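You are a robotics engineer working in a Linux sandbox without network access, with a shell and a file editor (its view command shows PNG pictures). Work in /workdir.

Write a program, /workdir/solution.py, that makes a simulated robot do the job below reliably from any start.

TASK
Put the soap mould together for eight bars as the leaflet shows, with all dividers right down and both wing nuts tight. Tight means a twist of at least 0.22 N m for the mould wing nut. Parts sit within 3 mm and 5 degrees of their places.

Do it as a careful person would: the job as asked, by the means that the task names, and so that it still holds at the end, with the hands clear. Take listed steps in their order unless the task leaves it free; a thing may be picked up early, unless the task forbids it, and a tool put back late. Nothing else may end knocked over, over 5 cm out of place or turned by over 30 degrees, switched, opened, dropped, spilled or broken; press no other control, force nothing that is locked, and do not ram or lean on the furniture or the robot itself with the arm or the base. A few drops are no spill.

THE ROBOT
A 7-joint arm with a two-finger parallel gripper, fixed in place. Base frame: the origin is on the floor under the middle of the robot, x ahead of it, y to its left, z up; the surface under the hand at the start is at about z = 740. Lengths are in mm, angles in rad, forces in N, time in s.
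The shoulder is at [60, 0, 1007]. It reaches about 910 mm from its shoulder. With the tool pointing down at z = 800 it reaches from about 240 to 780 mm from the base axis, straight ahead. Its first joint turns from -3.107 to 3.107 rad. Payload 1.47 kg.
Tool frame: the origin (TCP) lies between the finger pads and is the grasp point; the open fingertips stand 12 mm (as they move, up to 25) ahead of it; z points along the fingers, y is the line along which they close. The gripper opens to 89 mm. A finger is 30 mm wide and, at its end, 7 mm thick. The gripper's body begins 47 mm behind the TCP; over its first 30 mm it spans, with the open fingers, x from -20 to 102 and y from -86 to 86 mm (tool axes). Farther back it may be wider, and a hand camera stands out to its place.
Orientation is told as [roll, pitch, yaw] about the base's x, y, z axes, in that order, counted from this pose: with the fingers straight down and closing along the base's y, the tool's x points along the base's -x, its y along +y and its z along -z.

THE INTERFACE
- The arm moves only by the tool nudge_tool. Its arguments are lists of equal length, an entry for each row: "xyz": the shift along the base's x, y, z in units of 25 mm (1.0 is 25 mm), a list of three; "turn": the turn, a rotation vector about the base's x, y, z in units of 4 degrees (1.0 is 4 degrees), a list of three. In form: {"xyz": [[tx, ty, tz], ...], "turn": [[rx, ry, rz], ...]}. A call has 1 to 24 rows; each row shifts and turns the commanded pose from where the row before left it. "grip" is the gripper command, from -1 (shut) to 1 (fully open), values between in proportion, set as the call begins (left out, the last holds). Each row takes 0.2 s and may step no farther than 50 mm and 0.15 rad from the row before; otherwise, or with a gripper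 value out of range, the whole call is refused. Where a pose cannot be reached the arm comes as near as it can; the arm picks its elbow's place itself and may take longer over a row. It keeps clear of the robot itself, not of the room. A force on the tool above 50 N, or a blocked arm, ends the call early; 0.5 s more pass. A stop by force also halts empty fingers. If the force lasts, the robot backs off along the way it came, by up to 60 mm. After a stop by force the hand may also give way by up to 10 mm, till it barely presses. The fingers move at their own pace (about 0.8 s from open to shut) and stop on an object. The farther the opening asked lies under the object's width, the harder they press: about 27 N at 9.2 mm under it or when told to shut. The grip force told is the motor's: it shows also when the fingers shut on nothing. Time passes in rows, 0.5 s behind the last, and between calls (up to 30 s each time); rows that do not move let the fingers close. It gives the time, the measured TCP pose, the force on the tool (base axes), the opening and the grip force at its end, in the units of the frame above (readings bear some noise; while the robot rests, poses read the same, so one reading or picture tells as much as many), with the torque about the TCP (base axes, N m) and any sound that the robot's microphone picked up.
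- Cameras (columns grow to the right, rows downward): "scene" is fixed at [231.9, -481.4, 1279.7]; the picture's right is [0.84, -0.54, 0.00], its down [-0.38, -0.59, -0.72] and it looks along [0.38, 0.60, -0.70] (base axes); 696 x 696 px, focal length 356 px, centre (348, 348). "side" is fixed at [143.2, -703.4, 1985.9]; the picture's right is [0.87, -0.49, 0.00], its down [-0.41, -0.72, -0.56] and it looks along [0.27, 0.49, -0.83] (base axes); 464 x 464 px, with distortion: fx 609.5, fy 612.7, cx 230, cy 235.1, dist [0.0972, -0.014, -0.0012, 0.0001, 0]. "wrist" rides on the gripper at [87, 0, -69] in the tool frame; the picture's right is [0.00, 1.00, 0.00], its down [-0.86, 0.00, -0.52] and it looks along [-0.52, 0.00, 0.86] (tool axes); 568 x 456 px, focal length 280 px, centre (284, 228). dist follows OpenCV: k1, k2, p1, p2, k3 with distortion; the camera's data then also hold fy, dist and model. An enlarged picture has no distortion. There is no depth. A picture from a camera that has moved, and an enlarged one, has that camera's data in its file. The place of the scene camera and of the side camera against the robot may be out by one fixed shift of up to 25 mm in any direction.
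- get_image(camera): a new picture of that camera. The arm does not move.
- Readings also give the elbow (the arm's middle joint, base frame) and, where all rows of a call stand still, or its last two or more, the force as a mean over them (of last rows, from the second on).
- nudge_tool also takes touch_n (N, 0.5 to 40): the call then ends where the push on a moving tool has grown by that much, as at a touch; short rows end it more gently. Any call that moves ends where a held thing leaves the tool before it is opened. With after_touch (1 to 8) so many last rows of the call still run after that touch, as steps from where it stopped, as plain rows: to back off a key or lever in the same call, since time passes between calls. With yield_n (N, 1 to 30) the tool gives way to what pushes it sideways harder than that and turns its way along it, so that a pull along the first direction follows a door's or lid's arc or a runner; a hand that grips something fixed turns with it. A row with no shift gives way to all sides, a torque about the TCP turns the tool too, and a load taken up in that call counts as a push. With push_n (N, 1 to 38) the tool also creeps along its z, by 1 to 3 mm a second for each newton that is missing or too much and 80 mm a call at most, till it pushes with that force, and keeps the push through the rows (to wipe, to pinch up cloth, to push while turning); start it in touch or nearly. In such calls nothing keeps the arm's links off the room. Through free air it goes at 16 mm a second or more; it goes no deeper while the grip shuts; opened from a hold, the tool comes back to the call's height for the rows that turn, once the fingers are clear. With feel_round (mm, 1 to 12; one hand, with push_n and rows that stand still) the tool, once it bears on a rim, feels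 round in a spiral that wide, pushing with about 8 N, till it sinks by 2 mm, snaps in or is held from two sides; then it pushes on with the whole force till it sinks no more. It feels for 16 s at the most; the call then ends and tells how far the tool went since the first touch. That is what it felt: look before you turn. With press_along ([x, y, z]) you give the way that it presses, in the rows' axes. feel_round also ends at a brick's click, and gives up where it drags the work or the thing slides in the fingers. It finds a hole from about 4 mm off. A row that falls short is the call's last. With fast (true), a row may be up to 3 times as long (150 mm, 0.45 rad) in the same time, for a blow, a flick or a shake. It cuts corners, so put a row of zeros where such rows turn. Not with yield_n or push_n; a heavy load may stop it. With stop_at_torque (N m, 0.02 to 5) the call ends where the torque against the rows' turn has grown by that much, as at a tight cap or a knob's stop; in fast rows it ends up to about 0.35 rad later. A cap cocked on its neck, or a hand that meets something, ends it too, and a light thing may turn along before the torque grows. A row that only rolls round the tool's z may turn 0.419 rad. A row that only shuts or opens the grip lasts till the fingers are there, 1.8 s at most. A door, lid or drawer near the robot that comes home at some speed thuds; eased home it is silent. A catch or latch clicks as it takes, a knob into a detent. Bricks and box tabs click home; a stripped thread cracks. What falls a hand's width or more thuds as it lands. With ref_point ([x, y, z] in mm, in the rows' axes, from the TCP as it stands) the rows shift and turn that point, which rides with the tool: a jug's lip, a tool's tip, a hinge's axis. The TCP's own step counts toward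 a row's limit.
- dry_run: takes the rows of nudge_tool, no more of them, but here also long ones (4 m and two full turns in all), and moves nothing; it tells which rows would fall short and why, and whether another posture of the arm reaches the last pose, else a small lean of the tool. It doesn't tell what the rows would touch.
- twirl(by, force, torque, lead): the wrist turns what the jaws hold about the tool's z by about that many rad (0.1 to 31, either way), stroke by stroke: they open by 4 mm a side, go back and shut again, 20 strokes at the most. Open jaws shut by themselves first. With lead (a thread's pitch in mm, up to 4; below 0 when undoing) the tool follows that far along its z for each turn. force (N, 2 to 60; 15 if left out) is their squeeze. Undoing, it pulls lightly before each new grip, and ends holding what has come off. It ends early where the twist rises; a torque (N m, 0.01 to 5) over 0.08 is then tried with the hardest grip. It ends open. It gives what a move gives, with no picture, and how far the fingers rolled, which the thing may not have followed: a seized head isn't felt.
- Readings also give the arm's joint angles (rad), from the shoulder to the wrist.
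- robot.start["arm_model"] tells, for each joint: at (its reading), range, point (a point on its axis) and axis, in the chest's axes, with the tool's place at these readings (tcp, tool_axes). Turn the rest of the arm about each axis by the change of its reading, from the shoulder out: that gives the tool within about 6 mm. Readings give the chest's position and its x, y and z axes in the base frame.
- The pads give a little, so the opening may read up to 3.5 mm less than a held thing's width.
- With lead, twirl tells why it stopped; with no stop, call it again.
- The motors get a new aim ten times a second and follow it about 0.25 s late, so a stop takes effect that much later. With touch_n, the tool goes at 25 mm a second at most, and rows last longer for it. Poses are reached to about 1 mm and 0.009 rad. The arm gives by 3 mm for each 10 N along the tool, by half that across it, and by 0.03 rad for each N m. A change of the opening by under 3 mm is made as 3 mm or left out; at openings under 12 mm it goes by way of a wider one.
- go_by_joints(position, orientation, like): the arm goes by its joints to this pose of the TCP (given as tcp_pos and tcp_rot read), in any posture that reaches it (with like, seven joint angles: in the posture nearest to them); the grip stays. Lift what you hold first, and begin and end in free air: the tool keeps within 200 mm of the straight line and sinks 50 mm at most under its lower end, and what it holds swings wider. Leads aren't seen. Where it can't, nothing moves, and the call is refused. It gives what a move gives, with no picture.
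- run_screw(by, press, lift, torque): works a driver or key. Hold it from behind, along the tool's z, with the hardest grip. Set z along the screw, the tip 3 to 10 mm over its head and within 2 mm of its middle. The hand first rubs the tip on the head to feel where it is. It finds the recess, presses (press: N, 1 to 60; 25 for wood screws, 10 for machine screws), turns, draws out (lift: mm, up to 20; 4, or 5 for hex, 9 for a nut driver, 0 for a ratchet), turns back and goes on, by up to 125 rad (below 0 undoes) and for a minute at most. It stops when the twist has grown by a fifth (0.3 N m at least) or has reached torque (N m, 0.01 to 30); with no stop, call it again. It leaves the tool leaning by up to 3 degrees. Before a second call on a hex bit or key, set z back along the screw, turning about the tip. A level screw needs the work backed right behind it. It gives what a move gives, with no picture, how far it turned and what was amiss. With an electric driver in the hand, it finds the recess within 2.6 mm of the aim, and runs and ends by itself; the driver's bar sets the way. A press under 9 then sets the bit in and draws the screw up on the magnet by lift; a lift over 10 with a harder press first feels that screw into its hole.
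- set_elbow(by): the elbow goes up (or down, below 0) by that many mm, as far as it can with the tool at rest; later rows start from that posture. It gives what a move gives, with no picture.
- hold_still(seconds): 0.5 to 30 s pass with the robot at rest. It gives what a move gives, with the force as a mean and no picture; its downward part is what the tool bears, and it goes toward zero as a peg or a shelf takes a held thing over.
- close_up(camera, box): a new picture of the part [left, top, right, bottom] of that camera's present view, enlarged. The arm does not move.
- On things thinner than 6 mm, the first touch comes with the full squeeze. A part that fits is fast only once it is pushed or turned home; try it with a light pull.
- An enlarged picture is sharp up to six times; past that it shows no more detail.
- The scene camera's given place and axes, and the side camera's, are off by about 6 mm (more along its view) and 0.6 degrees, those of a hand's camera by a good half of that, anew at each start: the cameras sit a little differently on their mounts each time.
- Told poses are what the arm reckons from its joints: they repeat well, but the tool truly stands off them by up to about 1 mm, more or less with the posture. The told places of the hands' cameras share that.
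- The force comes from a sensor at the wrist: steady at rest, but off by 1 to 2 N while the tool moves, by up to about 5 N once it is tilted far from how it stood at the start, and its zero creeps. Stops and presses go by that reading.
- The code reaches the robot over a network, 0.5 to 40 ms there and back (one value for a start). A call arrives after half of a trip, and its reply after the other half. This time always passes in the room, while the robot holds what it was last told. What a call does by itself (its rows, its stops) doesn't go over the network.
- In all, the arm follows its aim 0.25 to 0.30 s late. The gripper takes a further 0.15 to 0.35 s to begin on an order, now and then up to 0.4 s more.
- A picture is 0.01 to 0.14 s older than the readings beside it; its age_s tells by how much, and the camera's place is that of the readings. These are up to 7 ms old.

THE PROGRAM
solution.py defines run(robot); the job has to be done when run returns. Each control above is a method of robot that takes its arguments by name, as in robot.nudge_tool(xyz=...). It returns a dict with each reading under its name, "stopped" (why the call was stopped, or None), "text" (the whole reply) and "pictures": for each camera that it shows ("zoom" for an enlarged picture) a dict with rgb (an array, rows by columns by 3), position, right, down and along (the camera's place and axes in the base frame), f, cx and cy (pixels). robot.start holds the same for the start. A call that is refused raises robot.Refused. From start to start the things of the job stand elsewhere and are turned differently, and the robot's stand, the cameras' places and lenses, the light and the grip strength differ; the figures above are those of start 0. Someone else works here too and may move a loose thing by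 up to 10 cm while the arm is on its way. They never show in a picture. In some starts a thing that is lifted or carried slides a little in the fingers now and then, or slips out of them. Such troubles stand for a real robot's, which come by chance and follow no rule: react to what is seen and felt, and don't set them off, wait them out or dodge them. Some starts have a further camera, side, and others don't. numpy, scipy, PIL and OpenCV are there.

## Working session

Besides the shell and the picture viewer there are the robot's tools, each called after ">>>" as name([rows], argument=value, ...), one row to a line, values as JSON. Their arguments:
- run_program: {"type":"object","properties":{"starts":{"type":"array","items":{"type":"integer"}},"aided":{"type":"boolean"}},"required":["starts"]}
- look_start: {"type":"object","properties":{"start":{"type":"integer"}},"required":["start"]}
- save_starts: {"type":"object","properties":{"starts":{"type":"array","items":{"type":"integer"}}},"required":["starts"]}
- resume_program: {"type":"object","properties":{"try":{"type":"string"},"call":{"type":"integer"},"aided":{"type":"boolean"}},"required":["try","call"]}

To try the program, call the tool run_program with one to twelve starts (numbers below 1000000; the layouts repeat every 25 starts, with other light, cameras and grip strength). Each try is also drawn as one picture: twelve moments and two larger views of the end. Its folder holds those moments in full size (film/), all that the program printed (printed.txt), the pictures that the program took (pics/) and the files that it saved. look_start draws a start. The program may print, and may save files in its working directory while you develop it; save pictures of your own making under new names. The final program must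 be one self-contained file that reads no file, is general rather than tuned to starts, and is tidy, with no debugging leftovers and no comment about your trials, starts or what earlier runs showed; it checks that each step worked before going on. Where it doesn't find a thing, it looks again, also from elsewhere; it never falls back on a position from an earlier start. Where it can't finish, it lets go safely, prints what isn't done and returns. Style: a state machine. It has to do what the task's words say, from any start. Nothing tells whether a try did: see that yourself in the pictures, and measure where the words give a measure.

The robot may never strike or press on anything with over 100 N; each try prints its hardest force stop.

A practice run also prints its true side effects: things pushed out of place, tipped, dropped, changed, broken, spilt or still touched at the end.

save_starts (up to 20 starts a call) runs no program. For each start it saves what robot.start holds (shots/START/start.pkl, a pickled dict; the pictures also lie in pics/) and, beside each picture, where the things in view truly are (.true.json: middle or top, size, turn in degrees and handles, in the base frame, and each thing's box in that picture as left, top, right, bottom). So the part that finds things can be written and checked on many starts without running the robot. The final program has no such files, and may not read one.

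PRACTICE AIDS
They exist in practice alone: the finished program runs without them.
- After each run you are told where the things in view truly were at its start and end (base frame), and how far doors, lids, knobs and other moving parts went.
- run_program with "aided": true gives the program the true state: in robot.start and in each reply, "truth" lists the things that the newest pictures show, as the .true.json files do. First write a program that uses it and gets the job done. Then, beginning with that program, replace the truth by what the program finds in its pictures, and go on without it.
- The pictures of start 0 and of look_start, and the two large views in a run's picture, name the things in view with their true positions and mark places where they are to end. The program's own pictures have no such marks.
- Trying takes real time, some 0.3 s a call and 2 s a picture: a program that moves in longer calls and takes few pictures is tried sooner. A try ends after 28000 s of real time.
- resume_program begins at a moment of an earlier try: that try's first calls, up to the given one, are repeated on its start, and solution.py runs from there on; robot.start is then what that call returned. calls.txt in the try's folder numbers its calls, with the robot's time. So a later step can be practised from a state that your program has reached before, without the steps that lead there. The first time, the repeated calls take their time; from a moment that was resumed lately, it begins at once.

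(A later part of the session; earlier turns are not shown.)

View /workdir/tmp/a.png

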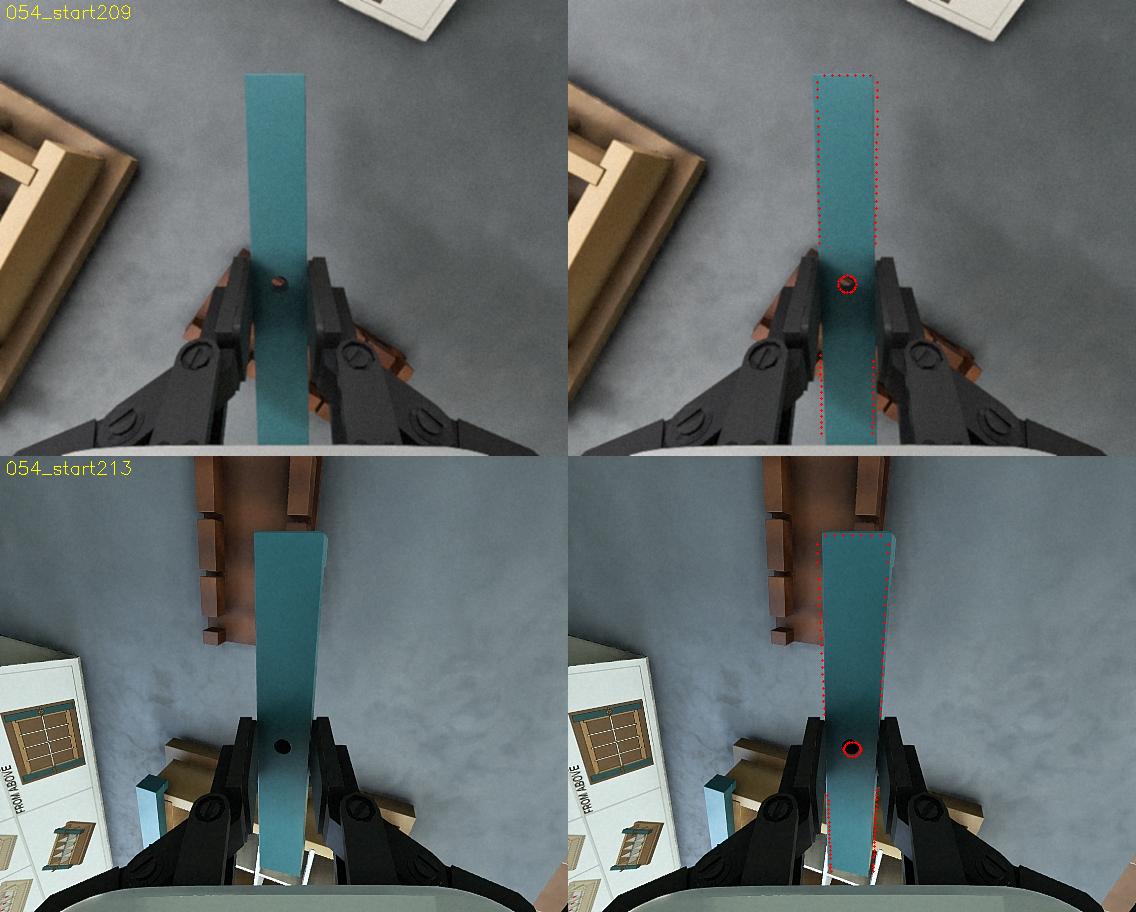

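```bash
cd /workdir && cat src/d_nut.py src/e_arm.py
```

```text
# ---------------------------------------------------------------- the wing nuts in pictures

LYING = spin(EX * 93 * DEG)
NUT_ATTITUDES = (np.eye(4), LYING, LYING @ spin(EZ * 19 * DEG), LYING @ spin(-EZ * 19 * DEG), spin(EX * 125 * DEG))


def brass(view, grey, wooden):
    """From 0 to 1, how surely each pixel is brass; `grey` is the table's colour, and `wooden` marks where wood is."""
    red, green, blue = np.moveaxis(cv2.GaussianBlur(view.rgb, (0, 0), 1.0) * (grey.mean() / grey), -1, 0)
    yellow = (green - blue - 0.5 * np.maximum(red - green, 0)) / (red + green + blue + 30)
    return ramp(yellow - 0.027 * wooden, 0.033, 0.063)


def set_down(frame, level):
    """The nut's pose, raised or lowered until it rests on the level."""
    return shift(z=level - apply(frame, np.concatenate(NUT_PIECES))[:, 2].min()) @ frame


class NutOutline:
    """Compares the outline of a nut at some pose with the brass in a few enlarged views."""
    SHRINK = 6

    def __init__(self, eye, views, grey, others):
        self.eye, self.views, self.targets, self.valid = eye, views, [], []
        for view in views:
            covered = outline_mask(eye, view, view.tool, finger_boxes(view.opening + 0.6))
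            wooden = np.any([outline_mask(eye, view, body.frame, body.shape.bounds[None], 2)
                             for body in others if "wood" in body.shape.colour], axis=0)
            metal = brass(view, grey, wooden)
            glare = (metal < 0.9) & (view.rgb[..., 1] > 215)
            self.valid.append(np.float32(~covered & ~glare))
            self.targets.append(self.coarse(metal * self.valid[-1]))

    def coarse(self, image):
        small = cv2.resize(image, None, fx=1 / self.SHRINK, fy=1 / self.SHRINK, interpolation=cv2.INTER_AREA)
        return cv2.GaussianBlur(small, (0, 0), 1.0)

    def drawn(self, nut):
        for view, valid in zip(self.views, self.valid):
            image = np.zeros(valid.shape, np.uint8)
            for piece in NUT_PIECES:
                pixels = self.eye.project(view, apply(view.frame_of(nut), piece)).clip(-4000, 4000)
                cv2.fillConvexPoly(image, cv2.convexHull(np.int32(np.round(16 * pixels))), 255, cv2.LINE_AA, 4)
            yield self.coarse(image * valid / 255)

    def agreement(self, nut):
        """The share that the drawn outline and the brass next to it have in common."""
        common = either = 1e-6
        for image, target in zip(self.drawn(nut), self.targets):
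            target = target * cv2.dilate(np.uint8(image > 0.3), np.ones((13, 13), np.uint8))
            common, either = common + np.minimum(image, target).sum(), either + np.maximum(image, target).sum()
        return common / either * (either > 30)

    def fit(self, nut, freedom, level=None):
        """Moves the nut onto the brass, within `freedom`; with `level` it stays at rest on that height."""
        start = nut.pose @ shift(*NUT.middle)

        def errors(change):
            nut.pose = nudged(start, change * freedom) @ shift(*-NUT.middle)
            if level is not None:
                nut.pose = set_down(nut.pose, level)
            return np.concatenate([0.5 * change] + [(image - target).ravel()
                                                    for image, target in zip(self.drawn(nut), self.targets)])

        def slopes(change):
            steps = np.diag(np.minimum(slack(0.25, 0.25, 0.25, 1.5, 1.5, 1.5) / freedom, 1))
            return np.array([(errors(change + step) - errors(change - step)) / (2 * step.sum()) for step in steps]).T

        errors(optimize.least_squares(errors, np.zeros(6), slopes, xtol=0.01, ftol=0.002, max_nfev=14).x)
        return self.agreement(nut)

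    def search(self, nut, level):
        """Tries the nut in each way that it can rest, at the brass nearest to its last known place."""
        labels, count = ndimage.label(self.targets[0] > 0.5)
        blobs = [np.argwhere(labels == k + 1) for k in range(count)]
        places = [self.eye.on_level(self.views[0], (blob.mean(axis=0)[::-1] + 0.5) * self.SHRINK, level + 8)
                  for blob in blobs if len(blob) > 25]
        if not places:
            return 0.0
        place = min(places, key=lambda point: norm(point - apply(nut.pose, NUT.middle)))
        trials = [max((Body(NUT, set_down(flat_pose(*place, yaw) @ attitude @ shift(*-NUT.middle), level))
                       for yaw in np.arange(0, 360, 15) * DEG), key=self.agreement) for attitude in NUT_ATTITUDES]
        shares = [self.fit(trial, slack(4, 4, 4, 5, 8, 8), level) for trial in trials]
        nut.pose = trials[int(np.argmax(shares))].pose
        return max(shares)


# ---------------------------------------------------------------- the arm

DOWN = np.diag([-1.0, 1.0, -1.0])
FULL_OPENING = 88.8
CAMERA_TILT = 31.1 * DEG
LEAST_BEND, MOST_TWIST, EASY_STRETCH = 0.15, 2.95, 220.0


def tool_axes(yaw, pitch=0.0, roll=0.0):
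    """Fingers down with the camera's side towards `yaw`; a positive pitch swings the fingertips that way."""
    return rot(EZ * (yaw + math.pi)) @ DOWN @ rot(EY * pitch) @ rot(EX * roll)


class Trouble(Exception):
    """A step did not go as planned."""


class Arm:
    """Moves the tool along rows and keeps the newest readings."""

    def __init__(self, robot):
        self.robot = robot
        self.holding, self.out_of_reach = False, []
        self.read(robot.start)
        self.aim = self.tool.copy()
        model = robot.start["arm_model"]
        chest = np.array(robot.start["chest position"], float)
        self.zero, self.limits = np.array(model["at"]), np.array(model["range"])
        self.pivots, self.hinges = np.array(model["point"]) + chest, unit(model["axis"])
        self.zero_tool = pose(np.array(model["tcp"]) + chest,
                              Rotation.from_matrix(np.array(model["tool_axes"]).T).as_matrix())
        self.shoulder, elbow, wrist = self.pivots[[1, 3, 5]]
        self.upper_arm, self.forearm = norm(elbow - self.shoulder), norm(wrist - elbow)
        self.forearm_kink = math.acos(abs(unit(wrist - elbow) @ self.hinges[4]))
        in_tool = apply(inv(self.zero_tool), wrist)
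        self.wrist_back, self.wrist_aside = -in_tool[2], norm(in_tool[:2])

    def read(self, reply):
        self.tool = pose(reply["tcp_pos"], Rotation.from_euler("xyz", reply["tcp_rot"]).as_matrix() @ DOWN)
        self.opening, self.joints = reply["opening"], np.array(reply["joint angles"])
        self.force, self.torque = np.array(reply["force"]), np.array(reply["wrist_torque"])
        self.text, self.stopped = reply["text"], reply["stopped"]

    # -- what the arm can do; these take one pose or a stack of poses

    def to_wrist(self, tool):
        return tool[..., :3, 3] - self.wrist_back * tool[..., :3, 2] - self.shoulder

    def stretch(self, tool):
        """The distance that upper arm and forearm have to span."""
        fingers, to_wrist = tool[..., :3, 2], self.to_wrist(tool)
        return np.hypot(dot(to_wrist, fingers), norm(np.cross(to_wrist, fingers)) - self.wrist_aside)

    def spare_reach(self, tool):
        """By how much the arm is short of being stretched, or of being folded up, at this pose."""
        stretch, to_wrist = self.stretch(tool), self.to_wrist(tool)
        to_camera = tool[..., :2, :] @ np.r_[HAND_BOXES[4].mean(axis=0), 1] - self.shoulder[:2]
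        return np.min([self.upper_arm + self.forearm - stretch, stretch - 140, norm(to_wrist[..., :2]) - 160,
                       norm(to_camera) - 150], axis=0)

    def bearing(self, point):
        return np.arctan2(point[..., 1] - self.shoulder[1], point[..., 0] - self.shoulder[0])

    def heading(self, tool):
        """The hand's turn against the arm: 0 with the camera on the outer side; the wrist cannot pass pi."""
        yaw = np.arctan2(tool[..., 1, 0] + tool[..., 0, 1], tool[..., 0, 0] - tool[..., 1, 1])
        return wrap(yaw - self.bearing(tool[..., :3, 3]))

    def wrist(self, tool):
        """With the elbow up: how far the wrist is from straightening or bending back, and its last joint's turn."""
        (across, closing, fingers), to_wrist = np.moveaxis(tool[..., :3, :3], -1, 0), self.to_wrist(tool)
        out = unit(to_wrist * (1, 1, 0))
        to_wrist = to_wrist - self.wrist_aside * unit(out - dot(out, fingers)[..., None] * fingers)
        out, distance = unit(to_wrist * (1, 1, 0)), norm(to_wrist)
        cosine = (self.forearm ** 2 + distance ** 2 - self.upper_arm ** 2) / (2 * self.forearm * distance)
        slope = np.arcsin(to_wrist[..., 2] / distance) - np.arccos(np.clip(cosine, -1, 1)) - self.forearm_kink
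        forearm, under = (np.cos(angle)[..., None] * out + np.sin(angle)[..., None] * EZ
                          for angle in (slope, slope - math.pi / 2))
        heading, twist = self.heading(tool), np.arctan2(dot(forearm, closing), dot(forearm, across))
        return dot(fingers, under) + 0.8 * np.abs(dot(fingers, np.cross(EZ, out))), heading + wrap(twist - heading)

    def forward(self, joints):
        frame, pivots, hinges = np.eye(4), [], []
        for pivot, hinge, angle in zip(self.pivots, self.hinges, joints - self.zero):
            pivots.append(apply(frame, pivot))
            hinges.append(frame[:3, :3] @ hinge)
            frame = frame @ shift(*pivot) @ spin(hinge * angle) @ shift(*-pivot)
        return frame @ self.zero_tool, np.array(pivots), np.array(hinges)

    def easy_posture(self, tool):
        """Joint angles for the pose, with the elbow up over the line from shoulder to hand."""
        joints = np.array([self.bearing(tool[:3, 3]), 0.1, 0, 1.9, 0, 1.2, -self.heading(tool)])
        freedom = np.array([1, 1, 0.15, 1, 1, 1, 1])
        for _ in range(60):
            reached, pivots, hinges = self.forward(joints)
            error = np.r_[tool[:3, 3] - reached[:3, 3], 300 * rot_vector(tool[:3, :3] @ reached[:3, :3].T)]
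            if norm(error) < 0.5:
                break
            slope = np.r_[np.cross(hinges, reached[:3, 3] - pivots).T, 300 * hinges.T] * freedom
            step = freedom * (slope.T @ np.linalg.solve(slope @ slope.T + 50 * np.eye(6), error))
            joints = np.clip(joints + step * min(1, 0.4 / np.abs(step).max()), *self.limits.T)
        return joints

    # -- moving

    @staticmethod
    def rows(start, poses):
        """The steps from pose to pose. The robot rounds each shift to 0.1 mm, so the poses are put on that grid."""
        frames = np.array([start] + poses)
        turns = rot_vector(frames[1:, :3, :3] @ np.swapaxes(frames[:-1, :3, :3], 1, 2))
        return {"xyz": (np.diff(frames[:, :3, 3].round(1), axis=0) / 25).tolist(), "turn": (turns / (4 * DEG)).tolist()}

    def follow(self, poses, **options):
        """Sends one row for each pose. Gives False where the way was ended early."""
        for first in range(0, len(poses), 24):
            way = [self.aim] + poses[first:first + 24]
            rows = self.rows(way[0], way[1:])
            self.read(self.robot.nudge_tool(**rows, **options))
            self.aim = way[-1].copy()
            distance, angle = gap(self.aim, self.tool)
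            if "out of reach" in self.text and (distance > 2.5 or angle > 0.03):
                self.aim = self.tool.copy()
                self.out_of_reach.append(poses[-1])
                raise Trouble("the arm falls short of a pose")
            if self.stopped and "on the row's line" in self.stopped:
                row = int(re.search(r"row (\d+)", self.stopped)[1]) - 1
                along = unit(rows["xyz"][row])
                self.aim = shift(*along * (along @ (self.tool - way[row])[:3, 3])) @ way[row]
            elif self.stopped:
                self.aim = self.tool.copy()
            if self.holding and (self.opening < 1.2 or "left the tool" in (self.stopped or "")):
                self.holding = False
                raise Trouble("the part has left the fingers")
            if self.stopped:
                return False
        return True

    def between(self, start, target, step=40.0, turn=0.12):
        distance, angle = gap(start, target)
        count = max(1, math.ceil(max(distance / step, angle / turn)))
        return [blend(start, target, (k + 1) / count) for k in range(count)]

    def line(self, *targets, step=40.0, turn=0.12, **options):
        poses = []
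        for start, target in zip((self.aim,) + targets, targets):
            poses += self.between(start, target, step, turn)
        return self.follow(poses, **options)

    def polar(self, tool):
        """Bearing, distance and height of a pose, the hand's heading and its lean."""
        bearing, heading = self.bearing(tool[:3, 3]), self.heading(tool)
        lean = rot_vector(tool_axes(bearing + heading).T @ tool[:3, :3])
        return np.r_[bearing, norm(tool[:2, 3] - self.shoulder[:2]), tool[2, 3], heading, lean]

    def from_polar(self, values):
        bearing, distance, height, heading = values[:4]
        position = self.shoulder[:2] + distance * np.array([math.cos(bearing), math.sin(bearing)])
        return pose(np.r_[position, height], tool_axes(bearing + heading) @ rot(values[4:]))

    def eased(self, values, spare=8):
        """The pose of these polar values, drawn in and leaning less as far as the arm's reach and its wrist ask."""
        values = values.copy()
        for _ in range(150):
            tool = self.from_polar(values)
            bend, twist = self.wrist(tool)
            if self.spare_reach(tool) < spare:
                values = max((values + step * np.eye(7)[1] for step in (-2, 2)),
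                             key=lambda option: self.spare_reach(self.from_polar(option)))
            elif (bend < LEAST_BEND or abs(twist) > MOST_TWIST) and norm(values[4:]) > 0.02:
                values[4:] *= 0.95
            else:
                break
        return tool

    def route(self, target, height, distances):
        """A way up to the height, round the shoulder within these distances, and out again to over the target."""
        first, last = self.polar(self.aim), self.polar(target)
        first[2], last[2] = max(first[2], height), max(last[2], height)
        stations = [first, last]
        if abs(first[0] - last[0]) > 0.15 or abs(first[3] - last[3]) > 0.3:
            stations[1:1] = first.copy(), last.copy()
            for station in stations[1:3]:
                station[1] = np.clip(station[1], *distances)
        way = [first]
        for start, stop in zip(stations, stations[1:]):
            count = math.ceil(np.max(np.abs(stop - start) / (0.07, 40, 40, 0.12, 0.1, 0.1, 0.1)))
            way += [start + (stop - start) * (k + 1) / count for k in range(count)]
        return [self.eased(values) for values in way]

    def travel(self, way, target, watch=None):
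        """Goes along the way and down to the target; with `watch`, in short stretches, calling it after each."""
        stretch = 8 if watch else len(way)
        for first in range(0, len(way), stretch):
            if not self.line(*way[first:first + stretch], step=48, turn=0.145):
                raise Trouble("the way was blocked: " + self.stopped)
            if watch:
                watch()
        if abs(self.joints[2]) > 0.3 and target[2, 2] < -0.8:
            self.raise_elbow()
        if not self.line(target, step=20):
            raise Trouble("the way down was blocked: " + self.stopped)
        distance, angle = gap(target, self.tool)
        if distance > 0.9 or angle > 0.012:
            self.aim = pose(blend(target, self.tool, 0.6)[:3, 3], (self.tool if angle > 0.012 else target)[:3, :3])
            self.line(target)

    def settle(self, target, tolerance=0.4):
        """Goes to the pose and takes out what the readings show to be left over, sideways."""
        aim = target
        for _ in range(3):
            self.line(aim)
            error = target[:3, 3] - self.tool[:3, 3]
            if norm(error[:2]) < tolerance:
                break
            aim = shift(*np.clip(0.6 * error, -0.5, 0.5)) @ aim

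    def lower(self, depth, force, step=1.0):
        """Goes straight down until it touches with this force; tells whether it did."""
        return not self.line(shift(z=-depth) @ self.aim, step=step, touch_n=force)

    def press(self):
        """Bears down on what it has just touched; gives the height at which that holds it."""
        self.line(shift(z=-2) @ self.aim, step=1)
        return self.tool[2, 3]

    def unwind(self, bearing):
        """Rises and goes by the joints into the easy posture at this bearing; tells whether there was a way."""
        height = 1130 if self.holding else 1080
        self.strive(self.eased(self.polar(shift(z=max(0.0, height - 20 - self.aim[2, 3])) @ self.aim), 20))
        target = self.from_polar(np.array([bearing, 420, height, 0, 0, 0, 0]))
        orientation = Rotation.from_matrix(target[:3, :3] @ DOWN).as_euler("xyz")
        try:
            self.read(self.robot.go_by_joints(position=target[:3, 3].tolist(), orientation=orientation.tolist(),
                                              like=self.easy_posture(target).tolist()))
        except self.robot.Refused:
            return False
        self.aim = self.tool.copy() if self.stopped else target
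        return True

    def ease_joints(self):
        """Unwinds an arm whose elbow has swung far aside or whose wrist has turned over; tells whether it did."""
        wound = np.any(np.abs(self.joints[[2, 4, 6]]) > (1.25, 2.2, 3)) or self.joints[5] < 0
        return wound and self.unwind(self.bearing(self.tool[:3, 3]))

    def swing_over(self):
        """Takes the elbow across the shoulder, which eases a first joint that is at its end."""
        bearing, distance, height, heading = self.polar(self.aim)[:4]
        distance = 300 if distance > 420 else 600
        self.strive(self.from_polar(np.array([bearing, distance, max(height, 1100), heading, 0, 0, 0])))
        self.raise_elbow()

    def raise_elbow(self):
        self.read(self.robot.set_elbow(by=100))
        self.aim = self.tool.copy()

    def strive(self, target):
        """Goes as far towards the pose as the arm can."""
        self.read(self.robot.nudge_tool(**self.rows(self.aim, self.between(self.aim, target)[:24])))
        self.aim = self.tool.copy()

    def grip(self, opening):
        self.follow([self.aim], grip=float(np.clip(2 * opening / FULL_OPENING - 1, -1, 1)))

    def rest(self, seconds=0.5):
        self.read(self.robot.hold_still(seconds=seconds))

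    def look(self, window=None):
        """A picture of the wrist camera, or an enlarged one of a window of it."""
        if window is None:
            picture = self.robot.get_image(camera="wrist")["pictures"]["wrist"]
        else:
            picture = self.robot.close_up(camera="wrist", box=[int(edge) for edge in window])["pictures"]["zoom"]
        return View(picture, self.tool.copy(), self.opening)
```

```bash
cd /workdir && cat src/f_plan.py src/f_plan_nut.py
```

```text
# ---------------------------------------------------------------- planning grasps

TABLE = Body(Shape("table", "grey", (30, 30, 30)), pose((0, 0, TABLE_Z)))
TABLE.shape.solids = box(270, 2000, -2000, 2000, -100, 0)[None]  # without its near edge, over which a part may dip
REACH_MARGIN = 10.0
STANDOFF = 55.0
STEEPEST_LEAN = 66 * DEG


@dataclass(eq=False)
class Seat:
    """A place in the mould, in the frame of the base; a part meets it `entry` mm before it is home."""
    name: str
    shape: Shape
    pose: np.ndarray
    entry: float
    part: Body = None


def mould_seats():
    """The seats in the order of the leaflet."""
    quarter, bar_top = math.pi / 2, WALL_HEIGHT + BAR_THICKNESS
    return ([Seat("a long side", SIDE, flat_pose(0, y, WALL_HEIGHT, yaw), GROOVE_DEPTH)
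             for y, yaw in ((-GROOVE_Y, 0), (GROOVE_Y, math.pi))]
            + [Seat("a short end", END, flat_pose(x, 0, WALL_HEIGHT, yaw), WALL_HEIGHT)
               for x, yaw in ((-END_X, -quarter), (END_X, quarter))]
            + [Seat("the long divider", LONG_DIVIDER, flat_pose(0, 0, WALL_HEIGHT), WALL_HEIGHT)]
            + [Seat("a cross divider", CROSS_DIVIDER, flat_pose(x, 0, WALL_HEIGHT, quarter), WALL_HEIGHT)
               for x in CROSS_X]
            + [Seat("a clamp bar", BAR, flat_pose(x, 0, bar_top, quarter), STUD_HEIGHT - WALL_HEIGHT)
               for x in (-STUD_X, STUD_X)]
            + [Seat("a wing nut", NUT, flat_pose(x, 0, bar_top), STUD_HEIGHT - bar_top) for x in (-STUD_X, STUD_X)])


def separation(frame, solids, other_frame, other_solids):
    """A lower bound on the distance between two sets of boxes; below zero where they overlap."""
    own, other = frame[:3, :3].T, other_frame[:3, :3].T
    crossed = np.cross(own[:, None], other[None]).reshape(-1, 3)
    axes = np.r_[own, other, unit(crossed[norm(crossed) > 0.05])]
    (middle, half), (other_middle, other_half) = (
        (apply(f, boxes.mean(axis=1)) @ axes.T, (boxes[:, 1] - boxes[:, 0]) / 2 @ np.abs(axes @ f[:3, :3]).T)
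        for f, boxes in ((frame, solids), (other_frame, other_solids)))
    return (np.abs(middle[:, None] - other_middle) - half[:, None] - other_half).max(axis=2).min()


def clearance(frame, solids, bodies):
    return min((separation(frame, solids, body.frame, body.shape.solids) for body in bodies), default=math.inf)


def hand_clearance(tool, opening, bodies):
    return clearance(tool, np.r_[finger_boxes(opening), HAND_BOXES], bodies)


def strain(arm, tool, rise):
    """How awkward it is to work at each pose, behind it and `rise` mm above it; infinite where the arm cannot."""
    lean, (bend, twist) = np.arctan2(norm(tool[..., :2, 2]), -tool[..., 2, 2]), arm.wrist(tool)
    spare = np.min([arm.spare_reach(tool), arm.spare_reach(shift(z=rise) @ tool),
                    arm.spare_reach(tool @ shift(z=-STANDOFF)) + 6], axis=0)
    twist = np.abs(twist)
    cost = (np.maximum(30 - spare, 0) / 10 + np.maximum(twist - 2.6, 0) * 12 + 0.1 * twist
            + np.maximum(0.4 - bend, 0) * 12 + np.maximum(lean - 48 * DEG, 0) / (4 * DEG)
            + np.maximum(EASY_STRETCH - arm.stretch(tool @ shift(z=-STANDOFF)), 0) / 8)
    for missed in arm.out_of_reach:
        off = tool - missed
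        cost = cost + 15 * (norm(off[..., :2, 3]) < 60) * (norm(norm(off[..., :3, :3])) < 0.6)
    possible = (lean < STEEPEST_LEAN) & (spare > REACH_MARGIN) & (bend > LEAST_BEND) & (twist < MOST_TWIST)
    return np.where(possible, cost, math.inf)[()]


def cheapest(options, surcharge):
    """Of (cost, option) pairs the option that is cheapest once a surcharge, dear to work out, is added."""
    best = math.inf, None
    for cost, option in sorted(options, key=lambda pair: pair[0]):
        if cost >= best[0]:
            break
        best = min(best, (cost + surcharge(option), option), key=lambda pair: pair[0])
    return best[1]


@dataclass(eq=False)
class Grasp:
    """The tool's pose in the part's frame as the fingers close, and once they have drawn the part square.

    The part is thought of as turned by `symmetry` first. Only some grasps can bring it into a seat.
    """
    closing: np.ndarray
    holding: np.ndarray
    width: float
    play: float
    depth: float
    cost: float
    symmetry: np.ndarray
    for_seating: bool = False

    @property
    def opening(self):
        return self.width + 2 * self.play

    def crowding(self, tool, around):
        """The cost of what is near the hand at this pose of the tool, on its way there and as the fingers close."""
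        room = hand_clearance(tool, self.opening, around)
        for back, opening in ((STANDOFF, self.opening), (0, self.width + 1)):
            if room > 1:
                room = min(room, hand_clearance(tool @ shift(z=-back), opening, around))
        return max(0.0, 5 - room) / 2 if room > 1 else math.inf


def grasp_from_above(width, offset, depth, yaw, pitch, roll, play, cost):
    tip = (offset, 0, 15.5 * abs(math.sin(pitch)) - depth)
    closing, holding = (pose(tip, tool_axes(yaw, pitch, lean)) @ shift(z=-fingertip_reach(width)) for lean in (roll, 0))
    cost += abs(pitch) / (6 * DEG) + abs(roll) / (4 * DEG) + (7 - play) / 2
    return Grasp(closing, holding, width, play, depth, cost, np.eye(4))


@functools.cache
def seating_grasps(shape):
    """Ways to hold a part by its faces so that it can go into the mould with an end or a notch in the camera's view.

    The offsets count away from the camera's side.
    """
    offsets = {SIDE: (0, -25, 25, -50, 50, -75, 75), LONG_DIVIDER: (-20, -35, 0, 25, -60, 50),
               BAR: (0, -20, 20, -40, 40)}.get(shape, (22, 17, 28, 11, -24, -32))
    depths = (11, 16) if shape is BAR else (28, 21)
    rolls = (0, -8, 8, -16, 16) if shape is BAR else (0,)
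    grasps = [grasp_from_above(shape.size[1], -offset * math.cos(yaw), depth, yaw, pitch * DEG, roll * DEG, play,
                               0.7 * rank + 3 * (depth != depths[0]))
              for (rank, offset), depth, yaw, pitch, roll, play in itertools.product(
                  enumerate(offsets), depths, (0, math.pi), (0, 8, -8, 16, -16, 24, 32, 40, 48), rolls, (7, 3.5))]
    return [replace(grasp, symmetry=turn, for_seating=True) for grasp in grasps for turn in symmetries(shape)]


@functools.cache
def shifting_grasps(shape):
    """Ways to hold a part from any of its four long faces, only to set it down in another way; deep ones are best."""
    result = []
    for quarters in range(4):
        stance = turned_over(shape, EX, quarters * math.pi / 2)
        length, width, height = np.abs(stance[:3, :3] @ shape.size)
        top = stance @ shift(*shape.middle + EZ * height / 2)
        if shape is BAR and quarters % 2:
            top, width = shift(z=(width - BAR_THICKNESS) / 2) @ top, BAR_THICKNESS
        depths = (26, 14) if height > 30 else (max(height + 7, 16), height - 1.2, max(height / 2, 7))
        for offset, yaw, pitch, depth, play in itertools.product(
                (0, -0.15, 0.15, -0.3, 0.3), (0, math.pi), (0, -12, 12, -28, 28, -45, 45), depths, (7, 3.5)):
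            grasp = grasp_from_above(width, offset * length, depth, yaw, pitch * DEG, 0, play,
                                     abs(offset) * length / 15 + np.interp(depth, (3, 13, 21), (10, 2.5, 0)))
            result.append(replace(grasp, closing=top @ grasp.closing, holding=top @ grasp.holding))
    return [grasp for grasp in result if separation(grasp.closing, HAND_BOXES, np.eye(4), shape.hull) > 3]


@dataclass(eq=False)
class Plan:
    """Takes the part with this grasp into a seat, or else through some poses to rest."""
    part: Body
    grasp: Grasp
    seat: Seat = None
    rest: list = None
    regrips: int = 0


def table_spots(arm, things):
    """Places within easy reach and not far beyond the racks, which stand well inside the table's edges."""
    sideways = [thing.middle[1] for thing in things if thing.shape in (BASE, LONG_RACK, SHORT_RACK)]
    spots = [np.r_[arm.shoulder[:2] + distance * np.array([math.cos(bearing), math.sin(bearing)]), TABLE_Z]
             for bearing in np.arange(-56, 57, 7) * DEG for distance in (330, 400, 470, 540, 610)]
    return [spot for spot in spots if spot[0] > 340 and min(sideways) - 200 < spot[1] < max(sideways) + 200]


def free_spots(arm, things, count):
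    """The places that have the most room round them."""
    relief = Relief(things)
    room = ndimage.distance_transform_edt(relief.heights <= TABLE_Z + 1) * relief.CELL
    return sorted(table_spots(arm, things), key=lambda spot: -room[tuple(relief.cell_of(spot))])[:count]


def resting(frame, shape, level):
    """The pose raised or lowered until the shape rests on the level."""
    return shift(z=level - apply(frame, corners(shape.bounds))[:, 2].min()) @ frame


def plan_standing(arm, shape, grasp, things):
    """The tool's pose that stands a held board on a free spot near by."""
    around, options = [thing for thing in things if thing is not TABLE], []
    for spot, yaw in itertools.product(free_spots(arm, things, 14), np.arange(12) * math.pi / 6):
        rest = resting(flat_pose(*spot, yaw), shape, TABLE_Z)
        tool, room = rest @ grasp.holding, clearance(rest, shape.solids, around)
        options.append((strain(arm, tool, 100) + max(0.0, 40 - room) / 2 + gap(tool, arm.aim)[0] / 150
                        + abs(arm.heading(tool) - arm.heading(arm.aim)), tool))
    tool = cheapest(options, lambda option: grasp.crowding(option, around))
    if tool is None:
        raise Trouble("there is no room to stand the %s on the table" % shape.name)
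    return tool


def propping(shape, slot, width):
    """Poses in which a divider, set into a wide slot, leans more and more until the pegs hold it."""
    half = shape.size[1] / 2
    most = math.atan((width - 1.65 * half) / PEG_HEIGHT)
    for lean in np.linspace(most / 2, most, 10):
        yield slot @ shift(y=PEG_HEIGHT / 2 * math.tan(lean), z=half * math.sin(lean)) @ spin(EX * lean)


def rests(arm, shape, things):
    """Free ways to leave a part, each with its cost and its poses: upright, on end or flat.

    A divider is too thin to stand, so it is propped in a wide slot of a rack: on end at a row of pegs, or upright.
    """
    quarter, to_middle = math.pi / 2, shift(*-shape.middle)
    attitudes = [(spin(EX * side * quarter), 0) for side in (-1, 1)]
    if shape not in DIVIDERS:
        attitudes += [(spin(EY * side * quarter), 3) for side in (-1, 1)] + [(np.eye(4), 0)]
    others = [thing for thing in things if thing is not TABLE]
    for (rank, spot), (attitude, cost), yaw in itertools.product(
            enumerate(free_spots(arm, things, 10)), attitudes, np.arange(8) * math.pi / 4):
        frame = resting(flat_pose(*spot, arm.bearing(spot) + yaw) @ attitude @ to_middle, shape, TABLE_Z)
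        if clearance(frame, shape.bounds[None], others) > 25:
            yield cost + rank / 4, [frame]
    racks = [thing for thing in others if thing.shape in WIDE_SLOTS and shape in DIVIDERS]
    for rack, row, side, lean, edge in itertools.product(racks, (-1, 0, 1), (-1, 1), (0, 2), (0, 2)):
        x, y, width = WIDE_SLOTS[rack.shape]
        slot = rack.pose @ flat_pose(row * x, side * y, 0, lean * quarter)
        for end in (-1, 1) if row else (0,) * int(shape.size[0] > 2 * x + 30):
            stance = shift(z=shape.size[0 if end else 2] / 2) @ spin(EZ * edge * quarter) @ spin(EY * end * quarter)
            frames = [foot @ stance @ to_middle for foot in propping(shape, slot, width)]
            if min(clearance(frames[k], shape.bounds[None], set(others) - {rack}) for k in (0, -1)) > 12:
                yield 3 + (15 - width) / 2, frames


class Planner:
    """Finds the easiest series of moves that brings a part into a seat, by way of rests where it is taken anew.

    `costs` tells what each grasp costs at each stop: the parts as they lie, then the rests, then the seats.
    What crowds the hand is dear to work out, and is added only for the moves that come into question.
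    """
    MOVE_COST = 10.0

    def __init__(self, arm, base, parts, seats, things, grasps, stops=()):
        self.arm, self.parts, self.seats, self.things, self.grasps = arm, parts, seats, things, grasps
        self.rests = [frames for _, frames in stops]
        self.fees = np.r_[[math.inf] * len(parts), [cost + self.MOVE_COST for cost, _ in stops], [0.0] * len(seats)]
        closing, holding, turns = (np.array([getattr(grasp, name) for grasp in grasps])
                                   for name in ("closing", "holding", "symmetry"))
        self.tools = ([(part.frame, turns @ closing) for part in parts]
                      + [(frames[-1], turned) for turned in [turns @ holding] for frames in self.rests]
                      + [(shift(z=1.5) @ base.pose @ seat.pose, holding) for seat in seats])
        hands = np.array([np.r_[finger_boxes(grasp.width), HAND_BOXES] for grasp in grasps])
        middles, halves = hands.mean(axis=2), (hands[:, :, 1] - hands[:, :, 0]) / 2
        self.costs = np.full((len(self.tools), len(grasps)), math.inf, np.float32)
        rises = [40] * (len(parts) + len(stops)) + [seat.entry + 10 for seat in seats]
        firsts = ([None] * len(parts) + [frames[0] if frames[1:] else None for frames in self.rests]
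                  + [None] * len(seats))
        for costs, (frame, held), rise, first in zip(self.costs, self.tools, rises, firsts):
            up = frame[2] @ held
            lowest = up[:, 3] + np.min(dot(middles, up[:, None, :3]) - dot(halves, np.abs(up[:, None, :3])), axis=1)
            open_to = (lowest > TABLE_Z + 1) & (up[:, 2] < -math.cos(STEEPEST_LEAN))
            costs[open_to] = np.max([strain(arm, at @ held[open_to], rise)
                                     for at in (frame, first) if at is not None], axis=0)
        self.costs[-len(seats):, [not grasp.for_seating for grasp in grasps]] = math.inf
        self.checked = np.zeros(self.costs.shape, bool)

    def shun(self, tools):
        """Makes it dear to take a part with the tool near to one of these poses."""
        for (costs, (frame, held)), tool in itertools.product(zip(self.costs, self.tools[:len(self.parts)]), tools):
            off = inv(tool) @ frame @ held
            costs += 8 * (norm(off[:, :3, 3]) < 12) * (np.abs(off[:, 1, 1]) > 0.9)

    def keep_hold(self):
        """Starts from the last grasp, with which the hand holds the part already."""
        self.costs[0], self.checked[0] = math.inf, True
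        self.costs[0, -1] = 0

    def check(self, stop, grasp):
        """Adds the cost of crowding; gives what it has added."""
        if self.checked[stop, grasp]:
            return 0.0
        frame, held = self.tools[stop]
        moved = self.parts if len(self.parts) == 1 else self.parts[stop:stop + 1]
        extra = self.grasps[grasp].crowding(frame @ held[grasp], set(self.things) - {TABLE, *moved})
        self.costs[stop, grasp] += extra
        self.checked[stop, grasp] = True
        return extra

    def series(self):
        """The cheapest moves as far as the costs are known, as (stop, grasp, next stop); empty if there are none."""
        seated = np.arange(len(self.costs)) >= len(self.costs) - len(self.seats)
        left, own, moves = np.where(seated, 0, math.inf), np.float32([grasp.cost for grasp in self.grasps]), []
        for _ in range(4 if self.rests else 1):
            setting = self.costs + np.float32(left + self.fees)[:, None]
            taking = self.costs + (own + setting.min(axis=0))
            left = np.where(seated, 0, taking.min(axis=1))
        first = setting[:-len(self.seats)] if self.rests else setting
        taking[:len(self.parts)] = self.costs[:len(self.parts)] + own + first.min(axis=0)
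        stop = taking[:len(self.parts)].min(axis=1).argmin()
        while not seated[stop] and taking[stop].min() < math.inf:
            grasp = taking[stop].argmin()
            moves.append((stop, grasp, (setting if moves else first)[:, grasp].argmin()))
            stop = moves[-1][2]
        return moves

    def first_move(self):
        """The plan for the first move of the best series, or None."""
        if self.rests:
            for grasp in np.flatnonzero(self.costs[0] < math.inf):
                self.check(0, grasp)
        for _ in range(300 if self.rests else self.costs.size):
            moves = self.series()
            if not moves:
                break
            extra = sum(self.check(stop, grasp) for start, grasp, end in moves for stop in (start, end))
            if extra <= (2 if self.rests else 0):
                start, grasp, end = moves[0]
                plan = Plan(self.parts[start], self.grasps[grasp])
                if len(moves) > 1:
                    rest = self.rests[end - len(self.parts)]
                    return replace(plan, rest=[frame @ plan.grasp.symmetry for frame in rest])
                return replace(plan, seat=self.seats[end - len(self.costs)])
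        return None


def plan_seating(arm, base, parts, seats, things, shunned=()):
    """The easiest way to bring one of the parts straight into one of the seats, or None."""
    planner = Planner(arm, base, parts, seats, things, seating_grasps(seats[0].shape))
    planner.shun(shunned)
    return planner.first_move()


def plan_shifting(arm, base, part, seats, things, shunned=(), used=(), held=None):
    """A way to set the part down so that it can be seated in the end, or None; it may be `held` already.

    A rest is dearer for each time that it has been `used` for this step.
    """
    shape, around = part.shape, [thing for thing in things if thing is not part]
    grasps = seating_grasps(shape) + shifting_grasps(shape)
    grasps += [replace(held, symmetry=np.eye(4), for_seating=False)] if held else []
    stops = [(cost + 4 * sum(norm(apply(frames[-1], shape.middle) - place) < 10 for place in used), frames)
             for cost, frames in rests(arm, shape, around)]
    planner = Planner(arm, base, [part], seats, around, grasps, stops)
    planner.shun(shunned)
    if held:
        planner.keep_hold()
    return planner.first_move()


@dataclass(eq=False)
class Slide:
    """Moves a part through level shifts, with the shut fingertips pressed on it at this pose of the tool."""
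    part: Body
    tool: np.ndarray
    way: list


def fingertips_on(spot, axes):
    """The tool's pose at which the shut fingertips, turned by `axes`, come down on the spot."""
    tool = pose(spot - fingertip_reach(0) * axes[:, 2], axes)
    return shift(z=spot[2] - apply(tool, corners(finger_boxes(0)[0]))[:, 2].min()) @ tool


def shortest_ways(tolls, start):
    """Over a grid with a toll for each cell: the length of the best way to each cell, and a function for its cells."""
    strides = norm(np.moveaxis(np.mgrid[-1:2, -1:2], 0, -1))
    lengths = np.full(tolls.shape, math.inf)
    lengths[start] = 0
    for _ in range(len(tolls)):
        lengths = np.minimum(lengths, ndimage.grey_erosion(lengths, structure=-strides) + tolls)
    padded = np.pad(lengths, 1, constant_values=math.inf)

    def way_to(cell):
        if cell == start:
            return []
        near = padded[cell[0]:cell[0] + 3, cell[1]:cell[1] + 3] + np.where(strides, strides, math.inf)
        return way_to(tuple(np.add(cell, np.unravel_index(near.argmin(), (3, 3))) - 1)) + [cell]
    return lengths, way_to


def plan_sliding(arm, part, things, used):
    """The slide that gives the hand the most room round the part, away from the places `used` before; or None."""
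    around, spots = [thing for thing in things if thing not in (part, TABLE)], np.array(table_spots(arm, things))
    points = apply(part.frame, np.concatenate(NUT_PIECES) if part.shape is NUT else skin(part.shape.bounds[None], 8))
    top = np.r_[part.middle[:2], points[norm((points - part.middle)[:, :2]) < 16, 2].max()]
    relief, level = Relief(around), points[:, 2].min()
    room = np.min([ndimage.distance_transform_edt(relief.heights < level + height) * relief.CELL - berth
                   for height, berth in ((6, 0), (45, 40))], axis=0)
    shifts, here = np.moveaxis(np.mgrid[-240:241:6, -240:241:6, 0:1], 0, -1), (40, 40)
    cells = tuple(np.moveaxis(relief.cell_of(points + shifts), -1, 0))
    buried = np.sum(ndimage.minimum_filter(relief.heights, 3)[cells] > points[:, 2] + 4, axis=-1)
    gaps = np.minimum(room[cells], 30)
    outside = np.maximum(norm((top + shifts - spots)[..., :2]).min(axis=-1) - 45, 0)
    passable = (buried <= buried[here]) & (outside <= outside[here] + 50)
    tolls = np.where(passable, (30 - gaps.min(axis=-1)) / 100, math.inf)
    tolls += np.mean(relief.heights[cells] > points[:, 2] + 4, axis=-1) * 20
    lengths, way_to = shortest_ways(tolls, here)
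    costs = (lengths / 6 + outside / 2 - gaps.min(axis=-1) - gaps.mean(axis=-1)
             + 15 * np.sum(norm((top + shifts - np.array(used))[..., :2]) < 30, axis=-1))
    costs[here] = math.inf
    ends = [tuple(cell) for cell in np.argwhere((costs == ndimage.minimum_filter(costs, 5)) & (costs < math.inf))]

    def awkwardness(tool):
        return strain(arm, tool, 30) if hand_clearance(tool, 0, around) > 1 else math.inf

    tools = []
    for heading, pitch, aside in itertools.product(np.arange(-150, 151, 30) * DEG, (0, -20, 20, 40), (0, -9, 9)):
        axes = tool_axes(arm.bearing(top) + heading, pitch * DEG)
        tool = fingertips_on(top + aside * unit(axes[:, 0] * (1, 1, 0)), axes)
        tools.append((abs(aside) / 4 + abs(pitch) / 10 + awkwardness(tool), tool))
    options = [(cost + costs[end], Slide(part, tool, [shifts[cell][0] for cell in way_to(end)]))
               for end in ends for cost, tool in sorted(tools, key=lambda pair: pair[0])[:15]]
    return cheapest(options, lambda slide: max(awkwardness(shift(*step) @ slide.tool) for step in slide.way[::-3]))


# ---------------------------------------------------------------- planning for the wing nuts

STAND_UP_PITCH = 63 * DEG


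@dataclass
class NutGrasp:
    """How a nut is taken, and whether it can be screwed on that way or has to be set down again."""
    tool: np.ndarray
    width: float
    for_screwing: bool
    play: float = 5.0

    @property
    def opening(self):
        return self.width + 2 * self.play


def stands(frame):
    return frame[2, 2] > math.cos(12 * DEG)


def nut_grasps(frame):
    """Ways to take a nut from where it rests, with their cost."""
    level = apply(frame, np.concatenate(NUT_PIECES))[:, 2].min()
    holds = [(EX, TIP_HEIGHT, WING_SPAN),
             (EY, 5.0, 2 * HUB_RADIUS) if stands(frame) else (EZ, NUT.middle[2], NUT.size[2])]
    for (across, height, width), flip, pitch, roll, aside in itertools.product(
            holds, (-1, 1), (0, -3, -10, 10, -20, 20, -30, 30), (0, -7, 7), (0, -7, 7, -11, 11, -14, 14)):
        closing, point = frame[:3, :3] @ across, apply(frame, (0, 0, height))
        flat, droop = closing * (1, 1, 0), max(0.0, width / 2 * abs(closing[2]) - 1.3) * (across is EX)
        if norm(flat) < 0.88:
            continue
        width *= norm(flat) if across is EX else 1
        axes = tool_axes(math.atan2(flat[1], flat[0]) + flip * math.pi / 2, pitch * DEG, roll * DEG)
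        axes = rot(0.07 * np.cross(flat, closing)) @ axes
        for_screwing = across is EY and pitch == roll == aside == 0
        for_tipping = across is EX and aside == -7 and pitch <= 0 and axes[:, 0] @ frame[:3, 2] > 0.7
        cost = 0 if for_screwing or for_tipping else 8 + abs(aside) / 2
        tool = pose(point - axes @ (aside, 0, fingertip_reach(width)), axes)
        lowest = apply(tool, corners(box(-15.5, 15.5, -width / 2 - 7, width / 2 + 7, 0, fingertip_reach(width))))
        depth = (lowest[:, 2].min() - level) / -axes[2, 2]
        if depth - droop > 1.8:
            cost += abs(pitch + 2) / 6 + abs(roll) / 4 + max(0.0, 4 - depth + droop)
            for play in (5.0, 2.5):
                yield cost + 5 - play, NutGrasp(tool @ shift(z=depth), width, for_screwing, play)


def plan_nut_grasp(arm, nut, things, shunned, like=None):
    """The best way to take the nut, or None; a way `like` an earlier one is preferred. Each miss asks for more room."""
    around, options = [thing for thing in things if thing not in (nut, TABLE)], []
    for cost, grasp in nut_grasps(nut.pose):
        gaps = [gap(grasp.tool, tool) for tool in shunned]
        cost += 6 * sum(distance < 6 and angle < 8 * DEG for distance, angle in gaps)
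        change = 0 if like is None else gap(like, grasp.tool)[1]
        options.append((cost + strain(arm, grasp.tool, 40) + change / 3, grasp))
    for cost, grasp in sorted(options, key=lambda option: option[0]):
        if cost < math.inf and min(hand_clearance(shift(z=rise) @ grasp.tool, grasp.opening, around)
                                   for rise in (2.5, 30)) > 1.5 + 2 * len(shunned):
            return grasp
    return None


def plan_nut_rest(arm, nut, things):
    """The tool's pose that sets the held nut down on a free spot: tipped up onto its hub, or level."""
    around = [thing for thing in things if thing not in (nut, TABLE)]
    here, hub_stands_out, options = arm.aim @ nut.pose, nut.pose[0, 3] < -16, []
    for spot, heading in itertools.product(table_spots(arm, things), np.arange(-105, 106, 15) * DEG):
        axes = tool_axes(arm.bearing(spot) + heading)
        if hub_stands_out and tool_axes(0, STAND_UP_PITCH)[2] @ nut.pose[:3, 2] > math.cos(36 * DEG) > here[2, 2]:
            axes = axes @ rot(EY * STAND_UP_PITCH)
        else:
            axis = axes @ nut.pose[:3, 2]
            wanted = EZ if here[2, 2] > 0.7 else unit(axis * (1, 1, 0))
            axes = rot(unit(np.cross(axis, wanted)) * math.acos(min(axis @ wanted, 1))) @ axes
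        tool = set_down(pose(spot, axes @ nut.pose[:3, :3]), TABLE_Z) @ inv(nut.pose)
        options.append((strain(arm, tool, 40) + norm(spot[:2] - here[:2, 3]) / 150 + abs(norm(spot[:2]) - 540) / 150
                        + abs(heading - arm.heading(arm.aim)) / 3, tool))

    def crowding(tool):
        room = min(hand_clearance(tool, 60, around), clearance(tool @ nut.pose, NUT.solids, around) - 30)
        return max(0, 50 - room) / 10 if room > 10 else math.inf
    return cheapest(options, crowding)
```

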